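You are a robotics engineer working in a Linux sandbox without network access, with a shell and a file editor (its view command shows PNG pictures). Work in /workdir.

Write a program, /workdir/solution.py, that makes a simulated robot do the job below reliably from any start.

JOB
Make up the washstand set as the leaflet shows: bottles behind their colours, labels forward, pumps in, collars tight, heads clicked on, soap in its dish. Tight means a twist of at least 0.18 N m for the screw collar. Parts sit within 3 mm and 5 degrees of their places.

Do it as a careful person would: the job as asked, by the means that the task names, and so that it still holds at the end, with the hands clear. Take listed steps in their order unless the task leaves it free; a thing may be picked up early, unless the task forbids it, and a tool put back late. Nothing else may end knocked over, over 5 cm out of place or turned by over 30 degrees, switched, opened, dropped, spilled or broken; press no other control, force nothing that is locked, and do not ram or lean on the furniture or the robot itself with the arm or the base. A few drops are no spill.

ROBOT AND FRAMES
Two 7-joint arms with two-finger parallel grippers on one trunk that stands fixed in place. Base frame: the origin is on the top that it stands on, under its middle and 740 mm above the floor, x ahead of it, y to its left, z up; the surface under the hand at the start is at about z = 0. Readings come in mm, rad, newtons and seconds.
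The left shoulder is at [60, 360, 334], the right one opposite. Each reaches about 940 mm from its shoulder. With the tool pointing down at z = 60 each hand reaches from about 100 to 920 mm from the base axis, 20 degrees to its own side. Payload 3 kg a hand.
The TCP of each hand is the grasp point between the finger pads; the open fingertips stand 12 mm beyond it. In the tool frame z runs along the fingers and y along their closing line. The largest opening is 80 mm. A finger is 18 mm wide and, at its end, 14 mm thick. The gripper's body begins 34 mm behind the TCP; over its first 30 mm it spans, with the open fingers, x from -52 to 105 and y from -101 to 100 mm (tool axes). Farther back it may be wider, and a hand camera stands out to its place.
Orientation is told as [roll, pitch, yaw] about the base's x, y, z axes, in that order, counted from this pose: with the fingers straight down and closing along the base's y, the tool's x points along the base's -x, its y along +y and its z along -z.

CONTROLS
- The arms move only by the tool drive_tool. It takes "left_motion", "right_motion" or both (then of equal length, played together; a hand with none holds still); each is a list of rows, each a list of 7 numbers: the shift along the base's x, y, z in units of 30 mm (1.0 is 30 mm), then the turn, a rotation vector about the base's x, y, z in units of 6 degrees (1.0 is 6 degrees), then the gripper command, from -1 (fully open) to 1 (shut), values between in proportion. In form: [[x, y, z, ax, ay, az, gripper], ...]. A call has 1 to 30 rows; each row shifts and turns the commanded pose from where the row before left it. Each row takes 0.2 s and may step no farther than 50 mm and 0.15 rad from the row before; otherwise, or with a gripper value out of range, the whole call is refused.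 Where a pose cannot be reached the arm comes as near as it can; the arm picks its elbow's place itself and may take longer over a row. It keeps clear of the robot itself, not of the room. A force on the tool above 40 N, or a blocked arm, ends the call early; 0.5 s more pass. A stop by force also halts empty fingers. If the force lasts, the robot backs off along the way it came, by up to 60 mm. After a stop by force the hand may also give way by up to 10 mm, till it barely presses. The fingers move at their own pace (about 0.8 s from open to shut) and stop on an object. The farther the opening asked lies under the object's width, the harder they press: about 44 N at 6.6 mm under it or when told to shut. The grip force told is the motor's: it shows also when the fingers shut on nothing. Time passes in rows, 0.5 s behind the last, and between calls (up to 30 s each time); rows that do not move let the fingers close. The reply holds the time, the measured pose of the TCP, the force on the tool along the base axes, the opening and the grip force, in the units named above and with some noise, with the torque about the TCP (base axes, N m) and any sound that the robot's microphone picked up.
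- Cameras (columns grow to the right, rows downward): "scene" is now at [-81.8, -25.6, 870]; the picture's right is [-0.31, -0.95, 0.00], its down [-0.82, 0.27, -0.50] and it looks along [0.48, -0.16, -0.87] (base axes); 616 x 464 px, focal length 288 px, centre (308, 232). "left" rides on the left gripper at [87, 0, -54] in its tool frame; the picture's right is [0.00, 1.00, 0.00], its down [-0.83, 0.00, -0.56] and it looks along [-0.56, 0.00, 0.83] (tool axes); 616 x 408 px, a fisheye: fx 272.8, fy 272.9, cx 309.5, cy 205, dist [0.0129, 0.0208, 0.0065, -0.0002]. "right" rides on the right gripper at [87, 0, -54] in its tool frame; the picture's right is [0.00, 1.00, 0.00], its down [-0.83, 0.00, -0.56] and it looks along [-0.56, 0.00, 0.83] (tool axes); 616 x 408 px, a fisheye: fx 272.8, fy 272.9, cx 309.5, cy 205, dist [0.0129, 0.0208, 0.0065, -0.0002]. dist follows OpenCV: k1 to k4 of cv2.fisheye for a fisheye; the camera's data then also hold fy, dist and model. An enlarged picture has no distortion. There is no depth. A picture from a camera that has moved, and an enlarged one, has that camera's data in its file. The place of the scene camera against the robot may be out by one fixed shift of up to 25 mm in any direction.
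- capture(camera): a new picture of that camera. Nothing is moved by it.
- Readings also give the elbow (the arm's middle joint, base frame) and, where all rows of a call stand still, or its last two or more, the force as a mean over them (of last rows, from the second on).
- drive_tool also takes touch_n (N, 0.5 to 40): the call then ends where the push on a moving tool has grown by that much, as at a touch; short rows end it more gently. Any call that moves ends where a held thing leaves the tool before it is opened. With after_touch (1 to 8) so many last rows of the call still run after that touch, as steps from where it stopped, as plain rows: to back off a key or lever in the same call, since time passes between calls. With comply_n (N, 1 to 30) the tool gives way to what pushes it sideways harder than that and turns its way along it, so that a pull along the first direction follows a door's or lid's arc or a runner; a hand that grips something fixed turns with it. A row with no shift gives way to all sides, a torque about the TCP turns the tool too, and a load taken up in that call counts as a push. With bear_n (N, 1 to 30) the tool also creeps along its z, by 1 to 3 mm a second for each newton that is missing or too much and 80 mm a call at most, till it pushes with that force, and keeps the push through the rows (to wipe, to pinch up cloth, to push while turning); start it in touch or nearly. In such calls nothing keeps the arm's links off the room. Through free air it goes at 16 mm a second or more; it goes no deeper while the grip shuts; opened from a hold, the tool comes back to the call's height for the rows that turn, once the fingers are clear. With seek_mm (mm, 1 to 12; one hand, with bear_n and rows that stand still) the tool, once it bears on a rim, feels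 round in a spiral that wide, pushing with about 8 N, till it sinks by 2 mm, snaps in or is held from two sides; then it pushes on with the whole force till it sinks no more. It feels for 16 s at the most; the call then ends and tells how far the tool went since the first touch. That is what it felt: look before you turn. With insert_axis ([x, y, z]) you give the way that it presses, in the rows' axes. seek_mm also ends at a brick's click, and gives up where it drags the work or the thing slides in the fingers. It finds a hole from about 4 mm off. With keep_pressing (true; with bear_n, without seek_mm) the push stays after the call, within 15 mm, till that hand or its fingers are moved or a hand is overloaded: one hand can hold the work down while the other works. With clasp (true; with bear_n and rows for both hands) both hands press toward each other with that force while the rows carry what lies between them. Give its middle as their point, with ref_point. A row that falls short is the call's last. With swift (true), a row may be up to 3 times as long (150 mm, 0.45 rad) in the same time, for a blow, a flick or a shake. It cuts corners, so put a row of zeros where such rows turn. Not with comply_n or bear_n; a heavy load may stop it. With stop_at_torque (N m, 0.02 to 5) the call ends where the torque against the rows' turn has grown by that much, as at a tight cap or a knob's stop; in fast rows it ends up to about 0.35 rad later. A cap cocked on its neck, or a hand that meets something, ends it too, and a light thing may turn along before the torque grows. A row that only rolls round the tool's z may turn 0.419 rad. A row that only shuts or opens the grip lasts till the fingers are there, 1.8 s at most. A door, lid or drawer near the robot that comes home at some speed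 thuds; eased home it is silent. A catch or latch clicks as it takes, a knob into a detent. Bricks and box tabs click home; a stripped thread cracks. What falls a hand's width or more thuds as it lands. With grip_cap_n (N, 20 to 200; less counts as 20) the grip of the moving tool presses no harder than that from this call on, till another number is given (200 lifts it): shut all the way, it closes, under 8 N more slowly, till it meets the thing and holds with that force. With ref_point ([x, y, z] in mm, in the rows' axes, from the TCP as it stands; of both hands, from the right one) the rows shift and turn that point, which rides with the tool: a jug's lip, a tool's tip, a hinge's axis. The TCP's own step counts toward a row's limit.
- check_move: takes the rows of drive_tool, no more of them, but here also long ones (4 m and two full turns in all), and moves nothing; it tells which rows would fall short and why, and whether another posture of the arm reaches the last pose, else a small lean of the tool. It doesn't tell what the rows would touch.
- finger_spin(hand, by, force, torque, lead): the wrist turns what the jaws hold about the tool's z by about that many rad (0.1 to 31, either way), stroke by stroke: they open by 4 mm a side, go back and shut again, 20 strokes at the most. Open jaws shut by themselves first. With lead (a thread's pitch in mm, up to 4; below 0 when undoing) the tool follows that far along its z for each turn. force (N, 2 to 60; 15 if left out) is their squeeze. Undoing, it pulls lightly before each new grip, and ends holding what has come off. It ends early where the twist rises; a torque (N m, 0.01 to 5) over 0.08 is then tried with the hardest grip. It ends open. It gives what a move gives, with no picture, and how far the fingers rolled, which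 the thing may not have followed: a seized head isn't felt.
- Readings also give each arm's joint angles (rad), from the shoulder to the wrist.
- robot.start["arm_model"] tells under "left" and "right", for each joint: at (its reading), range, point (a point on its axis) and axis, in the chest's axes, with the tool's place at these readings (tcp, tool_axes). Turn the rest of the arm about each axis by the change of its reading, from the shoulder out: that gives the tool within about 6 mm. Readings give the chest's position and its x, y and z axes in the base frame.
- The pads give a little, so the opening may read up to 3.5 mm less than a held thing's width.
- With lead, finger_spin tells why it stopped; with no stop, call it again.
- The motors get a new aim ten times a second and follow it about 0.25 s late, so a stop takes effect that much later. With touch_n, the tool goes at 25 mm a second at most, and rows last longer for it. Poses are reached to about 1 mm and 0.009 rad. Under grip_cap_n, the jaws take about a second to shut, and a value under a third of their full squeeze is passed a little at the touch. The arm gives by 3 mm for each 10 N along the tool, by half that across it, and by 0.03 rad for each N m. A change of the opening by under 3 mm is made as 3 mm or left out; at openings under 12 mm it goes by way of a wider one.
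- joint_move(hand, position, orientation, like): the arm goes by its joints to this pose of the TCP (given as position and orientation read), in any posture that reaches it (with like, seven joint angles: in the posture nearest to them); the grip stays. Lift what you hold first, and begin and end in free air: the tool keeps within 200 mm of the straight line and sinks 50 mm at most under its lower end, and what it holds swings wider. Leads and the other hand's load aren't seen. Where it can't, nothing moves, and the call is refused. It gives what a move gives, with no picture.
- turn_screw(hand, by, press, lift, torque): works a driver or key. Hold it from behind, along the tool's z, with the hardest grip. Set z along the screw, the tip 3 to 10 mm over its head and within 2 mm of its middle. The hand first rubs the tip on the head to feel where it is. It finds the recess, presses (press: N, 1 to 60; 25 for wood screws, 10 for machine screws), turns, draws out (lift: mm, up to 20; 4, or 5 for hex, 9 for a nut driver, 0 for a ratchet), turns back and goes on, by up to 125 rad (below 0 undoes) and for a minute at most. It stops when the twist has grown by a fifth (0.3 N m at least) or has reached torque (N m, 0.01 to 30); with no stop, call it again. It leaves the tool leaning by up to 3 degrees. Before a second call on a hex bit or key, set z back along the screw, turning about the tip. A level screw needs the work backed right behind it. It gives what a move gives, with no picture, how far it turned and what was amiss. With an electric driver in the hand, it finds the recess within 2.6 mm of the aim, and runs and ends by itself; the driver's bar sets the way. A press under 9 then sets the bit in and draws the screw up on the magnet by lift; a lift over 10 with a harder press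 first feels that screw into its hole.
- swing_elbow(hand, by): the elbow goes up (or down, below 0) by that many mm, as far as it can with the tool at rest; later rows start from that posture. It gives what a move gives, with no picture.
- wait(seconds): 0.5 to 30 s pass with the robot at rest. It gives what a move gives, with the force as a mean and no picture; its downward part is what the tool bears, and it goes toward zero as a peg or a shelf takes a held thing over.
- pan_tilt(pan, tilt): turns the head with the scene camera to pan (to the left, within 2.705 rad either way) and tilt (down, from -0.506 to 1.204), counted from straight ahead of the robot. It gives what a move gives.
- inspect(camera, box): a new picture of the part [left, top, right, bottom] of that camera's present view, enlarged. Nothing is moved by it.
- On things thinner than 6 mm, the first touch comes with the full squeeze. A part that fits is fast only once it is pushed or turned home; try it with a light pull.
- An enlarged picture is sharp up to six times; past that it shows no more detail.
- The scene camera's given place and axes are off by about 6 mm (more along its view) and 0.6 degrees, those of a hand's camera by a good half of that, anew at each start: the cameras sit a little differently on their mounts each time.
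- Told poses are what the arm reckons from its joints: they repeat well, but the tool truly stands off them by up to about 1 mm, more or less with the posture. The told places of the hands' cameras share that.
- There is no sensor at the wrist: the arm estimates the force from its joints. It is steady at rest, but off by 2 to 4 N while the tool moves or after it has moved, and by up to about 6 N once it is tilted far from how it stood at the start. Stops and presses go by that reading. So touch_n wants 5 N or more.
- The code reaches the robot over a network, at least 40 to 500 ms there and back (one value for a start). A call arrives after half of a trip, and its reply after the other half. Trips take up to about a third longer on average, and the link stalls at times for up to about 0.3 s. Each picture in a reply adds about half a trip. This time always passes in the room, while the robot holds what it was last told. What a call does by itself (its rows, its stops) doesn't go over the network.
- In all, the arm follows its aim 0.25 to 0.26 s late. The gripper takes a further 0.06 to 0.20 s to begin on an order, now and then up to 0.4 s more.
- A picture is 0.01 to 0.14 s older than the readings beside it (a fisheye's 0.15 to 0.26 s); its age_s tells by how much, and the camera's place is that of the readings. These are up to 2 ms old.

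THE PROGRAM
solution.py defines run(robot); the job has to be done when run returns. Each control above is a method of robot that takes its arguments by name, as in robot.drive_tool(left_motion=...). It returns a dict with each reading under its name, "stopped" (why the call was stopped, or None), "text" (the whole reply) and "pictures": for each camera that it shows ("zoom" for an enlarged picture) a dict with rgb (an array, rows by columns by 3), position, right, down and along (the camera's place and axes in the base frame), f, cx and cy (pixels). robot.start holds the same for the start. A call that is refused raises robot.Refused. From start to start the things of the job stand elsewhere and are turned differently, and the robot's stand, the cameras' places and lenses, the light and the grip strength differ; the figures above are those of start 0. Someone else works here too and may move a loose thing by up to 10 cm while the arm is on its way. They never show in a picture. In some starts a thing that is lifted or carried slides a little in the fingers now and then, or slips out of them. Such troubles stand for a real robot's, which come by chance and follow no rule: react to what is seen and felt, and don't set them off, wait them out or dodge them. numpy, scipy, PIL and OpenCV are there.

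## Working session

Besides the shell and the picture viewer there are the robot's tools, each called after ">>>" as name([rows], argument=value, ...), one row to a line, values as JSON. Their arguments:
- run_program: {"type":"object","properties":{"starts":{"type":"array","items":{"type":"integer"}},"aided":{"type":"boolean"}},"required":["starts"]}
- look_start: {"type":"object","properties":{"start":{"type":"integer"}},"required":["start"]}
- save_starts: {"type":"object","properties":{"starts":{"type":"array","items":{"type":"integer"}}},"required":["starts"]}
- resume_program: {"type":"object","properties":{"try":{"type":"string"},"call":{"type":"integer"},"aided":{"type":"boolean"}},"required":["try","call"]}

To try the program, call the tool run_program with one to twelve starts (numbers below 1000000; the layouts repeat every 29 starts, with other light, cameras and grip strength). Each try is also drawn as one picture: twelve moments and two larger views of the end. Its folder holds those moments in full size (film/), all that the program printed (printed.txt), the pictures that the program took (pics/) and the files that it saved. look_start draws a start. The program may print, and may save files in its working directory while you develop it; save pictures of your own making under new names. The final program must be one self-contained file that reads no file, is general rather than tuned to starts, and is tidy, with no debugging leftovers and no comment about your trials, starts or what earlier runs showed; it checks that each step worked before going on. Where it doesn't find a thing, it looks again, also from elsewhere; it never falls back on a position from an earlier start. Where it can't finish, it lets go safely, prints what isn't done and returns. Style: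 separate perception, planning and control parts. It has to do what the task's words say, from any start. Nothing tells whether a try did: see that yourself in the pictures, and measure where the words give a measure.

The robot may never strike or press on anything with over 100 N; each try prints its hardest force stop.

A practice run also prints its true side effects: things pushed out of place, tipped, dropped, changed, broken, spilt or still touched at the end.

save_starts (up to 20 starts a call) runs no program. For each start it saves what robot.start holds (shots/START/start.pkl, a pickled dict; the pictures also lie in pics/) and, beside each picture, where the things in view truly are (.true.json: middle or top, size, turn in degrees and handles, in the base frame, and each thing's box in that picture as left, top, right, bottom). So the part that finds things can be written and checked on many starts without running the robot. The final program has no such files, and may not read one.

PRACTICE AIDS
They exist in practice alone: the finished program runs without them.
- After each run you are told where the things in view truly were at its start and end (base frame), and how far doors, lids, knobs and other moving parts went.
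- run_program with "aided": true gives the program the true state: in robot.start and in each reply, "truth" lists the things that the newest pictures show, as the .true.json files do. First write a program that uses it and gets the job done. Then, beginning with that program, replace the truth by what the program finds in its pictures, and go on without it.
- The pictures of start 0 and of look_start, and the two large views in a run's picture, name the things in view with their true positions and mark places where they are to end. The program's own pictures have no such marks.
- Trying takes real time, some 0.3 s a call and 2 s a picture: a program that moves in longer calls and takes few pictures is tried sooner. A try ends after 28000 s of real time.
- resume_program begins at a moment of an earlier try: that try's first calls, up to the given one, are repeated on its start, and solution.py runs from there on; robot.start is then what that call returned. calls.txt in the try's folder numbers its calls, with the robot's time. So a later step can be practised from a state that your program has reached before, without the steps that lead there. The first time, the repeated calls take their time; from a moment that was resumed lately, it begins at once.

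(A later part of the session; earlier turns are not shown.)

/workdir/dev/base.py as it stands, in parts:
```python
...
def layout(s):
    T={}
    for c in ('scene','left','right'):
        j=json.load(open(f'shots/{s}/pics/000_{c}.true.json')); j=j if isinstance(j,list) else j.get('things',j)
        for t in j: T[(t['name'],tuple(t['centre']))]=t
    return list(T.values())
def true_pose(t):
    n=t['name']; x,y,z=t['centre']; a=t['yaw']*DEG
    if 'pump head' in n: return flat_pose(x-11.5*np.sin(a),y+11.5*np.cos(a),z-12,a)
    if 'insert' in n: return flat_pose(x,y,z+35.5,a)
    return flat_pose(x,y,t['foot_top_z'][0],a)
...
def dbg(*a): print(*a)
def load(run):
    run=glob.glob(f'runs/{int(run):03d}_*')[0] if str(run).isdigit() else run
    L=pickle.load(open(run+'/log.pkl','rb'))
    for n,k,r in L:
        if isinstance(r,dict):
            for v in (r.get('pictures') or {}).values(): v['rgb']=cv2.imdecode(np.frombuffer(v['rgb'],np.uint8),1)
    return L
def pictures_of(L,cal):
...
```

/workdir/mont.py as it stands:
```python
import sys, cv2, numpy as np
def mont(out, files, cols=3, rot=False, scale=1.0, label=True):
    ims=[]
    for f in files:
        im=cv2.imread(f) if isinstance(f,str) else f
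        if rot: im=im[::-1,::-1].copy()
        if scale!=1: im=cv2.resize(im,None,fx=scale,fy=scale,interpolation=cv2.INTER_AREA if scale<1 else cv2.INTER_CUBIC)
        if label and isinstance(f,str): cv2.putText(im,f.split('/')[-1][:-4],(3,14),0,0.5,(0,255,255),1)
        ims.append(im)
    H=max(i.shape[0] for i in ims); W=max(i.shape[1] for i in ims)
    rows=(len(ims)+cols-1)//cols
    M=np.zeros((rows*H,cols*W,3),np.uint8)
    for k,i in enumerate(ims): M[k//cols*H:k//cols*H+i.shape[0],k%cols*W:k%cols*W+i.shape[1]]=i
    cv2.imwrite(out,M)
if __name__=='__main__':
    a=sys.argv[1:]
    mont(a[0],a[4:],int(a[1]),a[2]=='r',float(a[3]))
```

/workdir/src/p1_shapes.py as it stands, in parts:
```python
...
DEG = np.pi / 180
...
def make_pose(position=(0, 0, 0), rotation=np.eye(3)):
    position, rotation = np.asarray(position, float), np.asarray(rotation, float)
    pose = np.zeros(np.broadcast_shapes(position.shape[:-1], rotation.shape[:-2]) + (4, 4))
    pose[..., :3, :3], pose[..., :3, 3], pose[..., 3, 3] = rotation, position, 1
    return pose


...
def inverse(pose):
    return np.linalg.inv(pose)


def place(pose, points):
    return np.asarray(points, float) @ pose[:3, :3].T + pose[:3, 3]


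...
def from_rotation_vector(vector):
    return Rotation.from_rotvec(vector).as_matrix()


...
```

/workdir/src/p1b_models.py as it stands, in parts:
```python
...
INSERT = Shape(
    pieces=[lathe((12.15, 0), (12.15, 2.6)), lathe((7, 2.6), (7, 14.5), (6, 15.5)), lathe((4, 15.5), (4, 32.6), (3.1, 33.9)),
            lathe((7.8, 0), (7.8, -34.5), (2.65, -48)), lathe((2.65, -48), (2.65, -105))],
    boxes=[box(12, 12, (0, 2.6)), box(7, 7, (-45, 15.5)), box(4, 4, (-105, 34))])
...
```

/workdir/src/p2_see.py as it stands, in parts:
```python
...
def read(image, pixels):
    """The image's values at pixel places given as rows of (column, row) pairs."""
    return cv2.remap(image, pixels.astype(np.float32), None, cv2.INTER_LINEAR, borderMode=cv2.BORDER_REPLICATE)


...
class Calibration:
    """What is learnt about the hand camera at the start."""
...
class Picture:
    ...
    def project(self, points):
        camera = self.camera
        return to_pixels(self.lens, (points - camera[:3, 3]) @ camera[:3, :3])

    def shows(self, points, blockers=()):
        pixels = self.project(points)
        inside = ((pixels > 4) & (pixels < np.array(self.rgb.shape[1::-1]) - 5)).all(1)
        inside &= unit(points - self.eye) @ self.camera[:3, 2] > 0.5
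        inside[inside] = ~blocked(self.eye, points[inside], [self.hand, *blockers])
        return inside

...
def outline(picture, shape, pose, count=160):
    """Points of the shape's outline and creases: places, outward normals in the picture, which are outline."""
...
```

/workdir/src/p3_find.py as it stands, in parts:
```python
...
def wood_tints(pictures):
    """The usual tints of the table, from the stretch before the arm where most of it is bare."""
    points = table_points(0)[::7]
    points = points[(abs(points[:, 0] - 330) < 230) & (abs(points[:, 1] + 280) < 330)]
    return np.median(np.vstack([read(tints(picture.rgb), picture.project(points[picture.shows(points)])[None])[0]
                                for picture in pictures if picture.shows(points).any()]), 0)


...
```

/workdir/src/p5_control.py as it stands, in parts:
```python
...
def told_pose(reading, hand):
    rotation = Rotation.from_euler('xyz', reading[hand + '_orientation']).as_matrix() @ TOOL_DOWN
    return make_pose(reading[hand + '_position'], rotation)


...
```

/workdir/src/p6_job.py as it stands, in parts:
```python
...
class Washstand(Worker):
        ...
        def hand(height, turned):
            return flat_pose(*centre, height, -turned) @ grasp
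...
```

>>> run_program(starts=[1,2,3,4,5,6,7,8], aided=true)

```text
start 1: the program ran to its end; ended at 470 s after 264 calls; force stops 0; side effects: none; picture: runs/015_start1/film.png
truly, at the start (base frame, mm): cement caddy middle [378.0, -187.0, 18.0], turned 27.0 degrees; yellow pump bottle middle [247.0, 101.0, 57.0], turned -62.0 degrees; pump insert middle [612.0, -267.0, 89.0], turned -35.0 degrees; green pump bottle middle [156.0, -37.0, 57.0], turned -53.0 degrees; pump insert middle [661.0, -301.0, 89.0], turned -35.0 degrees; purple pump bottle middle [189.0, -136.0, 57.0], turned -20.0 degrees; pump insert middle [710.0, -336.0, 89.0], turned -35.0 degrees; pink soap cake middle [320.0, 25.0, 12.0], turned 50.0 degrees; screw collar middle [313.0, -449.0, 9.0], turned -108.0 degrees; pump head middle [528.0, -325.0, 20.0], turned 131.0 degrees; screw collar middle [392.0, -540.0, 9.0], turned -61.0 degrees; pump head middle [569.0, -371.0, 20.0], turned 131.0 degrees; screw collar middle [539.0, -556.0, 9.0], turned -19.0 degrees; pump head middle [610.0, -418.0, 20.0], turned 131.0 degrees; washstand set leaflet middle [590.0, 36.0, 133.0], turned -41.0 degrees; peg board middle [560.0, -379.0, 8.0], turned -49.0 degrees
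truly, at the end (base frame, mm): cement caddy middle [378.0, -187.0, 18.0], turned 27.0 degrees; yellow pump bottle middle [291.0, -193.0, 69.0], turned 26.0 degrees; pump insert middle [432.0, -120.0, 90.0], turned 13.0 degrees; green pump bottle middle [363.0, -157.0, 69.0], turned 27.0 degrees; pump insert middle [363.0, -156.0, 90.0], turned -153.0 degrees; purple pump bottle middle [433.0, -120.0, 69.0], turned 27.0 degrees; pump insert middle [291.0, -192.0, 89.0], turned 29.0 degrees; pink soap cake middle [320.0, 25.0, 12.0], turned 50.0 degrees; screw collar middle [291.0, -193.0, 121.0], turned 102.0 degrees; pump head middle [528.0, -325.0, 20.0], turned 131.0 degrees; screw collar middle [392.0, -540.0, 9.0], turned -61.0 degrees; pump head middle [569.0, -371.0, 20.0], turned 131.0 degrees; screw collar middle [539.0, -556.0, 9.0], turned -19.0 degrees; pump head middle [610.0, -418.0, 20.0], turned 131.0 degrees; peg board middle [560.0, -379.0, 8.0], turned -49.0 degrees; washstand set leaflet middle [590.0, 36.0, 133.0], turned -41.0 degrees
EXC Trouble('no collar can be taken to its place')
calls 264 pictures 55 cpu 23

start 2: the program ran to its end; ended at 670 s after 318 calls; force stops 0; side effects: none; picture: runs/015_start2/film.png
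truly, at the start (base frame, mm): cement caddy middle [397.0, -240.0, 18.0], turned -176.0 degrees; yellow pump bottle middle [214.0, 63.0, 57.0], turned -174.0 degrees; pump insert middle [647.0, -322.0, 89.0], turned -51.0 degrees; green pump bottle middle [101.0, -58.0, 57.0], turned 8.0 degrees; pump insert middle [685.0, -368.0, 89.0], turned -51.0 degrees; purple pump bottle middle [357.0, 0.0, 57.0], turned -139.0 degrees; pump insert middle [723.0, -414.0, 89.0], turned -51.0 degrees; pink soap cake middle [170.0, -133.0, 12.0], turned -139.0 degrees; screw collar middle [331.0, -430.0, 9.0], turned -67.0 degrees; pump head middle [551.0, -377.0, 20.0], turned 135.0 degrees; screw collar middle [523.0, -485.0, 9.0], turned -28.0 degrees; pump head middle [595.0, -421.0, 20.0], turned 135.0 degrees; screw collar middle [426.0, -549.0, 9.0], turned -28.0 degrees; pump head middle [639.0, -464.0, 20.0], turned 135.0 degrees; washstand set leaflet middle [607.0, 13.0, 133.0], turned -42.0 degrees; peg board middle [587.0, -429.0, 8.0], turned -45.0 degrees
truly, at the end (base frame, mm): cement caddy middle [397.0, -240.0, 18.0], turned -176.0 degrees; yellow pump bottle middle [481.0, -270.0, 69.0], turned -176.0 degrees; pump insert middle [320.0, -281.0, 89.0], turned 140.0 degrees; green pump bottle middle [400.0, -275.0, 69.0], turned -177.0 degrees; pump insert middle [481.0, -269.0, 90.0], turned 111.0 degrees; purple pump bottle middle [320.0, -281.0, 69.0], turned -177.0 degrees; pump insert middle [399.0, -275.0, 89.0], turned -31.0 degrees; pink soap cake middle [170.0, -133.0, 12.0], turned -139.0 degrees; screw collar middle [400.0, -275.0, 121.0], turned 123.0 degrees; pump head middle [551.0, -377.0, 20.0], turned 135.0 degrees; screw collar middle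 [320.0, -281.0, 121.0], turned -7.0 degrees; pump head middle [595.0, -421.0, 20.0], turned 135.0 degrees; screw collar middle [426.0, -549.0, 9.0], turned -28.0 degrees; pump head middle [639.0, -464.0, 20.0], turned 135.0 degrees; peg board middle [587.0, -429.0, 8.0], turned -45.0 degrees; pump stand middle [685.0, -368.0, 62.0], turned -51.0 degrees
EXC Trouble('no collar can be taken to its place')
calls 318 pictures 59 cpu 27

start 3: the program ran to its end; ended at 349 s after 192 calls; force stops 0; side effects: set pump1 is still touched; picture: runs/015_start3/film.png
truly, at the start (base frame, mm): cement caddy middle [284.0, -171.0, 18.0], turned 164.0 degrees; yellow pump bottle middle [204.0, 154.0, 57.0], turned -43.0 degrees; pump insert middle [527.0, -245.0, 89.0], turned -32.0 degrees; green pump bottle middle [104.0, 84.0, 57.0], turned -64.0 degrees; pump insert middle [578.0, -277.0, 89.0], turned -32.0 degrees; purple pump bottle middle [302.0, 74.0, 57.0], turned 15.0 degrees; pump insert middle [629.0, -308.0, 89.0], turned -32.0 degrees; pink soap cake middle [396.0, -26.0, 12.0], turned 147.0 degrees; screw collar middle [375.0, -394.0, 9.0], turned -28.0 degrees; pump head middle [441.0, -300.0, 20.0], turned 134.0 degrees; screw collar middle [340.0, -472.0, 9.0], turned -48.0 degrees; pump head middle [484.0, -345.0, 20.0], turned 134.0 degrees; screw collar middle [435.0, -438.0, 9.0], turned -102.0 degrees; pump head middle [530.0, -396.0, 20.0], turned -35.0 degrees; washstand set leaflet middle [527.0, 77.0, 133.0], turned -48.0 degrees; pump stand middle [578.0, -277.0, 62.0], turned -32.0 degrees
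truly, at the end (base frame, mm): cement caddy middle [284.0, -171.0, 18.0], turned 164.0 degrees; yellow pump bottle middle [352.0, -226.0, 69.0], turned 164.0 degrees; pump insert middle [528.0, -245.0, 89.0], turned -32.0 degrees; green pump bottle middle [274.0, -205.0, 69.0], turned 164.0 degrees; pump insert middle [280.0, -204.0, 216.0], turned 1.0 degrees; purple pump bottle middle [198.0, -183.0, 69.0], turned 164.0 degrees; pump insert middle [199.0, -183.0, 90.0], turned 30.0 degrees; pink soap cake middle [396.0, -26.0, 12.0], turned 147.0 degrees; screw collar middle [375.0, -394.0, 9.0], turned -28.0 degrees; pump head middle [441.0, -300.0, 20.0], turned 134.0 degrees; screw collar middle [340.0, -472.0, 9.0], turned -48.0 degrees; pump head middle [484.0, -345.0, 20.0], turned 134.0 degrees; screw collar middle [435.0, -438.0, 9.0], turned -102.0 degrees; pump head middle [530.0, -396.0, 20.0], turned -35.0 degrees; peg board middle [475.0, -353.0, 8.0], turned -46.0 degrees; pump stand middle [578.0, -277.0, 62.0], turned -32.0 degrees
EXC Trouble('the pump does not go into its place')
calls 192 pictures 52 cpu 21

start 4: the program ran to its end; ended at 953 s after 465 calls; force stops 0; side effects: none; picture: runs/015_start4/film.png
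truly, at the start (base frame, mm): cement caddy middle [440.0, -195.0, 18.0], turned 178.0 degrees; yellow pump bottle middle [279.0, 30.0, 57.0], turned 137.0 degrees; pump insert middle [648.0, -320.0, 89.0], turned -57.0 degrees; green pump bottle middle [118.0, 23.0, 57.0], turned -15.0 degrees; pump insert middle [681.0, -371.0, 89.0], turned -57.0 degrees; purple pump bottle middle [207.0, -147.0, 57.0], turned 176.0 degrees; pump insert middle [714.0, -421.0, 89.0], turned -57.0 degrees; pink soap cake middle [321.0, -388.0, 12.0], turned 165.0 degrees; screw collar middle [444.0, -477.0, 9.0], turned -42.0 degrees; pump head middle [556.0, -424.0, 20.0], turned 166.0 degrees; screw collar middle [354.0, -480.0, 9.0], turned -43.0 degrees; pump head middle [599.0, -471.0, 20.0], turned -84.0 degrees; screw collar middle [503.0, -526.0, 9.0], turned -84.0 degrees; pump head middle [647.0, -507.0, 20.0], turned 132.0 degrees; washstand set leaflet middle [594.0, 47.0, 133.0], turned -45.0 degrees; peg board middle [597.0, -469.0, 8.0], turned -48.0 degrees
truly, at the end (base frame, mm): cement caddy middle [440.0, -195.0, 18.0], turned 178.0 degrees; yellow pump bottle middle [520.0, -233.0, 69.0], turned 178.0 degrees; pump insert middle [361.0, -228.0, 89.0], turned -31.0 degrees; green pump bottle middle [439.0, -230.0, 69.0], turned 177.0 degrees; pump insert middle [520.0, -233.0, 89.0], turned 173.0 degrees; purple pump bottle middle [360.0, -227.0, 69.0], turned 178.0 degrees; pump insert middle [440.0, -230.0, 89.0], turned 126.0 degrees; pink soap cake middle [442.0, -151.0, 24.0], turned -3.0 degrees; screw collar middle [439.0, -230.0, 121.0], turned 153.0 degrees; pump head middle [361.0, -216.0, 159.0], turned 178.0 degrees; screw collar middle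 [520.0, -233.0, 121.0], turned 167.0 degrees; pump head middle [521.0, -221.0, 158.0], turned 178.0 degrees; screw collar middle [360.0, -227.0, 121.0], turned 111.0 degrees; pump head middle [440.0, -218.0, 159.0], turned 177.0 degrees; washstand set leaflet middle [594.0, 47.0, 133.0], turned -45.0 degrees; pump stand middle [681.0, -371.0, 62.0], turned -57.0 degrees
calls 465 pictures 74 cpu 37

start 5: the program ran to its end; ended at 64 s after 43 calls; force stops 0; side effects: none; picture: runs/015_start5/film.png
truly, at the start (base frame, mm): cement caddy middle [383.0, -258.0, 18.0], turned 128.0 degrees; yellow pump bottle middle [162.0, -81.0, 57.0], turned -35.0 degrees; pump insert middle [639.0, -345.0, 89.0], turned -36.0 degrees; green pump bottle middle [100.0, -158.0, 57.0], turned -37.0 degrees; pump insert middle [687.0, -381.0, 89.0], turned -36.0 degrees; purple pump bottle middle [275.0, -95.0, 57.0], turned -54.0 degrees; pump insert middle [735.0, -417.0, 89.0], turned -36.0 degrees; pink soap cake middle [362.0, 103.0, 12.0], turned -155.0 degrees; screw collar middle [374.0, -486.0, 9.0], turned -25.0 degrees; pump head middle [572.0, -390.0, 20.0], turned 40.0 degrees; screw collar middle [498.0, -458.0, 9.0], turned 91.0 degrees; pump head middle [603.0, -454.0, 20.0], turned -134.0 degrees; screw collar middle [482.0, -569.0, 9.0], turned -14.0 degrees; pump head middle [654.0, -490.0, 20.0], turned 129.0 degrees; washstand set leaflet middle [609.0, -36.0, 133.0], turned -44.0 degrees; peg board middle [606.0, -449.0, 8.0], turned -51.0 degrees
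truly, at the end (base frame, mm): cement caddy middle [383.0, -258.0, 18.0], turned 128.0 degrees; yellow pump bottle middle [162.0, -81.0, 57.0], turned -35.0 degrees; pump insert middle [639.0, -345.0, 89.0], turned -36.0 degrees; green pump bottle middle [100.0, -158.0, 57.0], turned -37.0 degrees; pump insert middle [687.0, -381.0, 89.0], turned -36.0 degrees; purple pump bottle middle [275.0, -95.0, 57.0], turned -54.0 degrees; pump insert middle [735.0, -417.0, 89.0], turned -36.0 degrees; pink soap cake middle [362.0, 103.0, 12.0], turned -155.0 degrees; screw collar middle [374.0, -486.0, 9.0], turned -25.0 degrees; pump head middle [572.0, -390.0, 20.0], turned 40.0 degrees; screw collar middle [498.0, -458.0, 9.0], turned 91.0 degrees; pump head middle [603.0, -454.0, 20.0], turned -134.0 degrees; screw collar middle [482.0, -569.0, 9.0], turned -14.0 degrees; pump head middle [654.0, -490.0, 20.0], turned 129.0 degrees
EXC Trouble('the label of the yellow bottle was not found')
calls 43 pictures 19 cpu 6

start 6: the program ran to its end; ended at 111 s after 64 calls; force stops 0; side effects: none; picture: runs/015_start6/film.png
truly, at the start (base frame, mm): cement caddy middle [366.0, -91.0, 18.0], turned -33.0 degrees; yellow pump bottle middle [243.0, 93.0, 57.0], turned 62.0 degrees; pump insert middle [570.0, -198.0, 89.0], turned -16.0 degrees; green pump bottle middle [75.0, 140.0, 57.0], turned -41.0 degrees; pump insert middle [627.0, -215.0, 89.0], turned -16.0 degrees; purple pump bottle middle [79.0, -70.0, 57.0], turned -57.0 degrees; pump insert middle [685.0, -231.0, 89.0], turned -16.0 degrees; pink soap cake middle [250.0, -175.0, 12.0], turned 130.0 degrees; screw collar middle [323.0, -281.0, 9.0], turned -73.0 degrees;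 pump head middle [497.0, -319.0, 20.0], turned 122.0 degrees; screw collar middle [385.0, -317.0, 9.0], turned -17.0 degrees; pump head middle [529.0, -372.0, 20.0], turned 122.0 degrees; screw collar middle [412.0, -504.0, 9.0], turned -46.0 degrees; pump head middle [562.0, -424.0, 20.0], turned 122.0 degrees; washstand set leaflet middle [485.0, 135.0, 133.0], turned -48.0 degrees; peg board middle [519.0, -378.0, 8.0], turned -58.0 degrees
truly, at the end (base frame, mm): cement caddy middle [366.0, -91.0, 18.0], turned -33.0 degrees; yellow pump bottle middle [243.0, 93.0, 57.0], turned 62.0 degrees; pump insert middle [570.0, -198.0, 89.0], turned -16.0 degrees; green pump bottle middle [75.0, 140.0, 57.0], turned -41.0 degrees; pump insert middle [627.0, -215.0, 89.0], turned -16.0 degrees; purple pump bottle middle [79.0, -70.0, 57.0], turned -57.0 degrees; pump insert middle [685.0, -231.0, 89.0], turned -16.0 degrees; pink soap cake middle [250.0, -175.0, 12.0], turned 130.0 degrees; screw collar middle [323.0, -281.0, 9.0], turned -73.0 degrees; pump head middle [497.0, -319.0, 20.0], turned 122.0 degrees; screw collar middle [385.0, -317.0, 9.0], turned -17.0 degrees; pump head middle [529.0, -372.0, 20.0], turned 122.0 degrees; screw collar middle [412.0, -504.0, 9.0], turned -46.0 degrees; pump head middle [562.0, -424.0, 20.0], turned 122.0 degrees
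EXC Trouble('the label of the purple bottle was not found')
calls 64 pictures 24 cpu 9

start 7: the program ran to its end; ended at 93 s after 51 calls; force stops 0; side effects: none; picture: runs/015_start7/film.png
truly, at the start (base frame, mm): cement caddy middle [341.0, -159.0, 18.0], turned -139.0 degrees; yellow pump bottle middle [273.0, 32.0, 57.0], turned -23.0 degrees; pump insert middle [572.0, -248.0, 89.0], turned -52.0 degrees; green pump bottle middle [68.0, -128.0, 57.0], turned -15.0 degrees; pump insert middle [609.0, -295.0, 89.0], turned -52.0 degrees; purple pump bottle middle [217.0, -80.0, 57.0], turned -44.0 degrees; pump insert middle [646.0, -342.0, 89.0], turned -52.0 degrees; pink soap cake middle [419.0, -320.0, 12.0], turned 55.0 degrees; screw collar middle [379.0, -412.0, 9.0], turned -44.0 degrees; pump head middle [534.0, -399.0, 20.0], turned 135.0 degrees; screw collar middle [479.0, -355.0, 9.0], turned -6.0 degrees; pump head middle [577.0, -443.0, 20.0], turned 135.0 degrees; screw collar middle [415.0, -525.0, 9.0], turned -53.0 degrees; pump head middle [621.0, -487.0, 20.0], turned 135.0 degrees; washstand set leaflet middle [588.0, 50.0, 133.0], turned -41.0 degrees; pump stand middle [609.0, -295.0, 62.0], turned -52.0 degrees
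truly, at the end (base frame, mm): cement caddy middle [341.0, -159.0, 18.0], turned -139.0 degrees; yellow pump bottle middle [273.0, 32.0, 57.0], turned -23.0 degrees; pump insert middle [572.0, -248.0, 89.0], turned -52.0 degrees; green pump bottle middle [68.0, -128.0, 57.0], turned -15.0 degrees; pump insert middle [609.0, -295.0, 89.0], turned -52.0 degrees; purple pump bottle middle [217.0, -80.0, 57.0], turned -44.0 degrees; pump insert middle [646.0, -342.0, 89.0], turned -52.0 degrees; pink soap cake middle [419.0, -320.0, 12.0], turned 55.0 degrees; screw collar middle [379.0, -412.0, 9.0], turned -44.0 degrees; pump head middle [534.0, -399.0, 20.0], turned 135.0 degrees; screw collar middle [479.0, -355.0, 9.0], turned -6.0 degrees; pump head middle [577.0, -443.0, 20.0], turned 135.0 degrees; screw collar middle [415.0, -525.0, 9.0], turned -53.0 degrees; pump head middle [621.0, -487.0, 20.0], turned 135.0 degrees
EXC Trouble('the label of the green bottle was not found')
calls 51 pictures 21 cpu 16

start 8: the program ran to its end; ended at 126 s after 82 calls; force stops 0; side effects: set bottle2 is still touched; picture: runs/015_start8/film.png
truly, at the start (base frame, mm): cement caddy middle [399.0, -265.0, 18.0], turned 134.0 degrees; yellow pump bottle middle [165.0, 41.0, 57.0], turned -137.0 degrees; pump insert middle [642.0, -301.0, 89.0], turned -51.0 degrees; green pump bottle middle [189.0, -133.0, 57.0], turned 73.0 degrees; pump insert middle [680.0, -348.0, 89.0], turned -51.0 degrees; purple pump bottle middle [301.0, -38.0, 57.0], turned 81.0 degrees; pump insert middle [718.0, -394.0, 89.0], turned -51.0 degrees; pink soap cake middle [264.0, -430.0, 12.0], turned 133.0 degrees; screw collar middle [421.0, -468.0, 9.0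], turned -28.0 degrees; pump head middle [556.0, -377.0, 20.0], turned 136.0 degrees; screw collar middle [475.0, -447.0, 9.0], turned -45.0 degrees; pump head middle [600.0, -420.0, 20.0], turned 136.0 degrees; screw collar middle [397.0, -523.0, 9.0], turned -52.0 degrees; pump head middle [560.0, -553.0, 12.0], turned -51.0 degrees; washstand set leaflet middle [519.0, 35.0, 133.0], turned -28.0 degrees; peg board middle [592.0, -428.0, 8.0], turned -44.0 degrees
truly, at the end (base frame, mm): cement caddy middle [399.0, -265.0, 18.0], turned 134.0 degrees; yellow pump bottle middle [165.0, 41.0, 57.0], turned -137.0 degrees; pump insert middle [642.0, -301.0, 89.0], turned -51.0 degrees; green pump bottle middle [189.0, -133.0, 57.0], turned 73.0 degrees; pump insert middle [680.0, -348.0, 89.0], turned -51.0 degrees; purple pump bottle middle [217.0, -82.0, 276.0], turned -106.0 degrees; pump insert middle [718.0, -394.0, 89.0], turned -51.0 degrees; pink soap cake middle [264.0, -430.0, 12.0], turned 133.0 degrees; screw collar middle [421.0, -468.0, 9.0], turned -28.0 degrees; pump head middle [556.0, -377.0, 20.0], turned 136.0 degrees; screw collar middle [475.0, -447.0, 9.0], turned -45.0 degrees; pump head middle [600.0, -420.0, 20.0], turned 136.0 degrees; screw collar middle [397.0, -523.0, 9.0], turned -52.0 degrees; pump head middle [560.0, -553.0, 12.0], turned -51.0 degrees; washstand set leaflet middle [519.0, 35.0, 133.0], turned -28.0 degrees
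EXC Trouble('joint_move was refused: it found no way there; nothing moved')
calls 82 pictures 32 cpu 12
```

```bash
cd /workdir; for d in runs/015_*; do echo "== $d"; grep -h "PUSH" $d/dbg.txt | grep -v before | cut -c1-110; grep -v "PUSH\|stroke" $d/dbg.txt | grep -B3 "^Traceback" | cut -c1-170;  grep -h "drive_tool:\|joint_move:\|REFUSED" $d/dbg.txt | grep -v "heard: snap$" | cut -c1-200; done
```

```text
== runs/015_start1
[209] touch at -1.0
[212] check collar score 0.73 seen 0.76 shift [-0.85 -0.85 -0.66] tilt 1.7 spin 0.0 |err [-0.3 -0.9  1.3] tilt 1.7/0
[264] check collar score 0.76 seen 0.66 shift [ 1.15 -0.13  0.68] tilt 1.3 spin -0.0 |err [-0.2 -0.1  0.9] tilt 1.3/0
Traceback (most recent call last):
== runs/015_start2
[275] touch at 4.1
[278] check collar score 0.79 seen 0.64 shift [ 1.16  0.55 -0.44] tilt 0.9 spin -0.0 |err [-0.5 -0.5  0.9] tilt 0.9/0
[318] check collar score 0.84 seen 0.54 shift [-0.    0.76  0.12] tilt 0.3 spin -0.0 |err [-0.5 -0.9  0.3] tilt 0.3/0
Traceback (most recent call last):
== runs/015_start3
[188] held pump score 0.5 seen 0.78 slip [ 1.23  0.32 -0.54] 2.6 |err [-6.8 -0.7 -5.3] tilt 2.5/3
[188] host green bottle score 0.89 sharp 0.94 seen 0.85 moved [ 0.03  0.04 -0.  ] |err [ 0.7  0.7 -0.3] yaw 0.3 tilt 0.3/0
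[191] touch at 40.0
Traceback (most recent call last):
== runs/015_start4
[380] PUSH touch 18 SNAP dz 1.3 F [2.7, 0.8, 0.8] head z 146.0 yaw 178.0 rel -151.0
[407] PUSH touch 18 SNAP dz 1.6 F [0.7, -0.7, 1.8] head z 147.0 yaw 177.0 rel 51.0
[433] PUSH touch 18 - dz 5.5 F [1.1, -0.4, 1.6] head z 151.0 yaw 178.0 rel 5.0
[434] PUSH touch 30 SNAP dz 1.2 F [1.3, -0.6, 2.9] head z 146.0 yaw 178.0 rel 5.0
== runs/015_start5
[37] label [nan  0. nan nan] None
[39] label [ 0.  0. nan nan] None
[41] label [ 0.  0. nan nan] None
Traceback (most recent call last):
== runs/015_start6
[50] label [nan  0. nan nan] None
[53] label [nan  0. nan nan] None
[56] label [nan  0. nan nan] None
Traceback (most recent call last):
[40] REFUSED joint_move it found no way there; nothing moved
== runs/015_start7
[45] label [nan  0. nan nan] None
[48] label [0.   0.07  nan  nan] None
[48] label [0.  0.1 nan nan] None
Traceback (most recent call last):
== runs/015_start8
[73] take purple bottle score 0.9 seen 1.0 moved 1.3 |err [-1.1 -0.3 -0.8] yaw -0.2 tilt 0.2/0
[77] width 51.5 52 25.1
[82] REFUSED joint_move it found no way there; nothing moved
Traceback (most recent call last):
[82] REFUSED joint_move it found no way there; nothing moved
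```

```bash
cd /workdir && cat > dev/scan.py <<'E'
"""scan.py runs...: jumps of things away from the hand, slips in the hand, tilts of placed things"""
exec(open('dev/base.py').read())
for d in sys.argv[1:]:
    L=pickle.load(open(d+'/log.pkl','rb')); st={}; known=[]; out=[]; held=None
    for i,(n,k,r) in enumerate(L):
        if not isinstance(r,dict): continue
        st.update(r); T=told_pose(st,'right'); gripping=st['right_grip_force']>10 and st['right_grip_width']>3
        ts=r.get('truth') or []
        for t in ts:
            c=np.array(t['centre']); loc=place(inverse(T),c)
            inhand=abs(loc[1])<25 and abs(loc[0])<45 and -30<loc[2]<70
            same=[x for x in known if x['name']==t['name']]
            m=min(same,key=lambda x:np.linalg.norm(x['c']-c)) if same else None
            if gripping and inhand and not('insert' in t['name'] and st['right_grip_width']>20) and not('bottle' in t['name'] and st['right_grip_width']<40) and not ('collar' in t['name'] and not 28<st['right_grip_width']<35) and not('caddy' in t['name'] or 'board' in t['name'] or 'stand' in t['name']):
                if held and held[0]==t['name'] and np.linalg.norm(held[1]-loc)>2.2: out.append(f"[{i}]{n[:5]} SLIP {t['name']} {(loc-held[1]).round(1)} tilt {t['tilt']}"); held=(t['name'],loc)
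                if not held or held[0]!=t['name']: held=(t['name'],loc)
                if m is not None and (m.get('h') or np.linalg.norm(m['c']-c)<15): m.update(c=c,h=1,tilt=t['tilt'])
                else:
                    hs=[x for x in same if x.get('h')]
                    if hs: hs[0].update(c=c,tilt=t['tilt'])
                continue
            if m is not None and np.linalg.norm(m['c']-c)<5:
                if abs(t['tilt']-m['tilt'])>4: out.append(f"[{i}] TILT {t['name']} {t['tilt']}"); m['tilt']=t['tilt']
                if not gripping: m['h']=0
                continue
            if len(same)<(3 if any(w in t['name'] for w in('insert','collar','head')) else 1): known.append(dict(name=t['name'],c=c,tilt=t['tilt'])); 
            else:
                hs=[x for x in same if x.get('h')]; m=hs[0] if hs else m
                out.append(f"[{i}]{n[:5]} MOVED {t['name']} {m['c']}->{c} tilt {t['tilt']} tool {T[:3,3].round()}"); m.update(c=c,tilt=t['tilt'],h=0)
            if t['tilt']>3 and i<25: out.append(f"[{i}] LYING {t['name']} {c} {t['tilt']}")
        if not gripping: held=None
    print(d.split('/')[1],len(L),*out[:14],sep='\n   ')
E
python3 dev/scan.py runs/015_*; grep -h "held pump\|take pump" runs/015_start3/dbg.txt | cut -c1-150; grep "check soap\|held soap" runs/015_start4/dbg.txt;  python3 - <<'E'
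exec(open('dev/base.py').read())
for s in range(20):
    print(s,[(t['name'],t['centre'],t['tilt'],t['foot_top_z']) for t in layout(s) if t['tilt']>2 or ('head' in t['name'] and t['centre'][2]!=20)] or '',end=' ')
E
```

```text
015_start1
   265
015_start2
   319
   [276]drive MOVED screw collar [ 400. -276.  134.]->[ 400. -276.  128.] tilt 0 tool [ 399. -277.  142.]
015_start3
   193
   [183]drive SLIP pump insert [-2.2  0.4  0.6] tilt 10
   [191]drive SLIP pump insert [-3.  -0.6  0.8] tilt 8
015_start4
   466
   [96]drive SLIP green pump bottle [-1.9  1.1  0.2] tilt 1
   [153]drive SLIP pump insert [ 2.4  0.9 -0.2] tilt 0
   [166]joint SLIP pump insert [1.9 2.2 0.6] tilt 1
   [273]drive SLIP screw collar [ 0.2 -2.5 -0.9] tilt 0
   [285]drive SLIP screw collar [ 1.9 -1.5 -0.8] tilt 0
   [380]drive MOVED pump head [ 361. -216.  163.]->[ 361. -216.  158.] tilt 0 tool [ 362. -228.  184.]
   [407]drive MOVED pump head [ 440. -218.  164.]->[ 440. -218.  159.] tilt 0 tool [ 442. -231.  184.]
   [422]joint SLIP pump head [-0.1 -2.7 -0.5] tilt 0
   [434]drive MOVED pump head [ 521. -221.  163.]->[ 521. -221.  158.] tilt 0 tool [ 522. -234.  183.]
015_start5
   44
015_start6
   65
015_start7
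   52
015_start8
   83
[140] take pump score 0.99 seen 0.71 moved 0.8 |err [ 0.8 -0.8 -0.4] tilt 0.1/0
[150] held pump score 0.61 seen 0.6 slip [-0.82  1.24 -0.57] 1.0 |err [ 0.6 -0.7  0. ] tilt 0.8/0
[160] take pump score 0.81 seen 0.47 moved 1.0 |err [ 1.4  1.  -0.5] tilt 0.0/0
[169] held pump score 0.5 seen 0.82 slip [ 3.46  1.51 -0.69] 6.2 |err [-0.   0.5  0.5] tilt 6.3/0
[171] held pump score 0.48 seen 0.8 slip [0.9  0.37 1.04] 0.6 |err [-0.4  1.   1.3] tilt 0.5/6
[176] held pump score 0.46 seen 0.81 slip [ 0.03  0.18 -0.32] 1.2 |err [-0.   0.4 -0. ] tilt 1.4/8
[181] held pump score 0.41 seen 0.79 slip [1.09 0.48 0.33] 0.9 |err [-0.2  1.   0.6] tilt 0.9/8
[186] held pump score 0.47 seen 0.77 slip [ 4.18  2.15 -4.78] 7.9 |err [-8.1 -1.7 -4.3] tilt 8.0/10
[188] held pump score 0.5 seen 0.78 slip [ 1.23  0.32 -0.54] 2.6 |err [-6.8 -0.7 -5.3] tilt 2.5/3
[455] held soap score 0.75 seen 1.0 slip [ 0.77  0.92 -0.1 ] 0.4 |err [ 0.1 -0.9  1.1] yaw 0.6 tilt 0.2/0
[460] check soap score 0.97 seen 0.63 shift [1.35 0.03 2.6 ] tilt 0.6 spin -0.1 |err [ 1.  -0.6  0.8] yaw 0.6 tilt 0.6/0
0  1  2  3  4  5  6  7  8 [('pump head', [560.0, -553.0, 12.0], 0, [0.0, 24.0])] 9  10  11  12  13  14  15  16  17  18  19  
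```

```bash
cd /workdir && cat >> dev/base.py <<'E'
def overlay(p,shape,pose,col=(0,0,255),im=None,blockers=()):
    im=p.rgb[...,::-1].copy() if im is None else im
    pts,_,_=outline(p,shape,pose,400); pts=pts[p.shows(pts,blockers)]
    for u,v in p.project(pts): cv2.circle(im,(int(round(u)),int(round(v))),0,col,-1)
    return im
def cal_of(d):
    import re
    L=load(d); cal=Calibration(); P=pictures_of(L,cal); cal.wood=wood_tints(P[:8])
    txt=open(d+'/dbg.txt').read() if os.path.exists(d+'/dbg.txt') else open(d+'/printed.txt').read()
    m=re.search(r'calibrated \S+ \[(.*?)\] \[(.*?)\]',txt); cal.mount=make_pose(np.array(m[1].split(),float),from_rotation_vector(np.array(m[2].split(),float)*DEG))
    return L,P,txt
def calls_of(txt,word):
    import re
    return [int(x) for x in re.findall(r'\[(\d+)\] '+word,txt)]
def nearest_truth(p,key,point=None):
    point=p.hand[0][:3,3] if point is None else point
    return min([t for t in p.truth if key in t['name']],key=lambda t:np.linalg.norm(np.array(t['centre'])-point))
E
cat > tmp/q.py <<'E'
exec(open('dev/base.py').read())
ims=[]
for d in ['runs/015_start3','runs/015_start4','runs/015_start2','runs/015_start1']:
    L,P,txt=cal_of(d); cs=calls_of(txt,'held pump')[:2]
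    for p in P:
        if p.call in cs:
            t=nearest_truth(p,'insert'); im=overlay(p,INSERT,true_pose(t)); h,w=im.shape[:2]
            f=f'tmp/{d[-1]}_{p.call}.png'; cv2.imwrite(f,im[:,w//2-110:w//2+110]); ims.append(f); print(im.shape,end='')
mont('tmp/a.png',ims,8,True,1)
E
python3 tmp/q.py; cat mont.py | head -30
```

```text
(616, 616, 3)(616, 616, 3)(616, 616, 3)(616, 616, 3)(616, 616, 3)(616, 616, 3)(616, 616, 3)(616, 616, 3)import sys, cv2, numpy as np
def mont(out, files, cols=3, rot=False, scale=1.0, label=True):
    ims=[]
    for f in files:
        im=cv2.imread(f) if isinstance(f,str) else f
        if rot: im=im[::-1,::-1].copy()
        if scale!=1: im=cv2.resize(im,None,fx=scale,fy=scale,interpolation=cv2.INTER_AREA if scale<1 else cv2.INTER_CUBIC)
        if label and isinstance(f,str): cv2.putText(im,f.split('/')[-1][:-4],(3,14),0,0.5,(0,255,255),1)
        ims.append(im)
    H=max(i.shape[0] for i in ims); W=max(i.shape[1] for i in ims)
    rows=(len(ims)+cols-1)//cols
    M=np.zeros((rows*H,cols*W,3),np.uint8)
    for k,i in enumerate(ims): M[k//cols*H:k//cols*H+i.shape[0],k%cols*W:k%cols*W+i.shape[1]]=i
    cv2.imwrite(out,M)
if __name__=='__main__':
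    a=sys.argv[1:]
    mont(a[0],a[4:],int(a[1]),a[2]=='r',float(a[3]))
```

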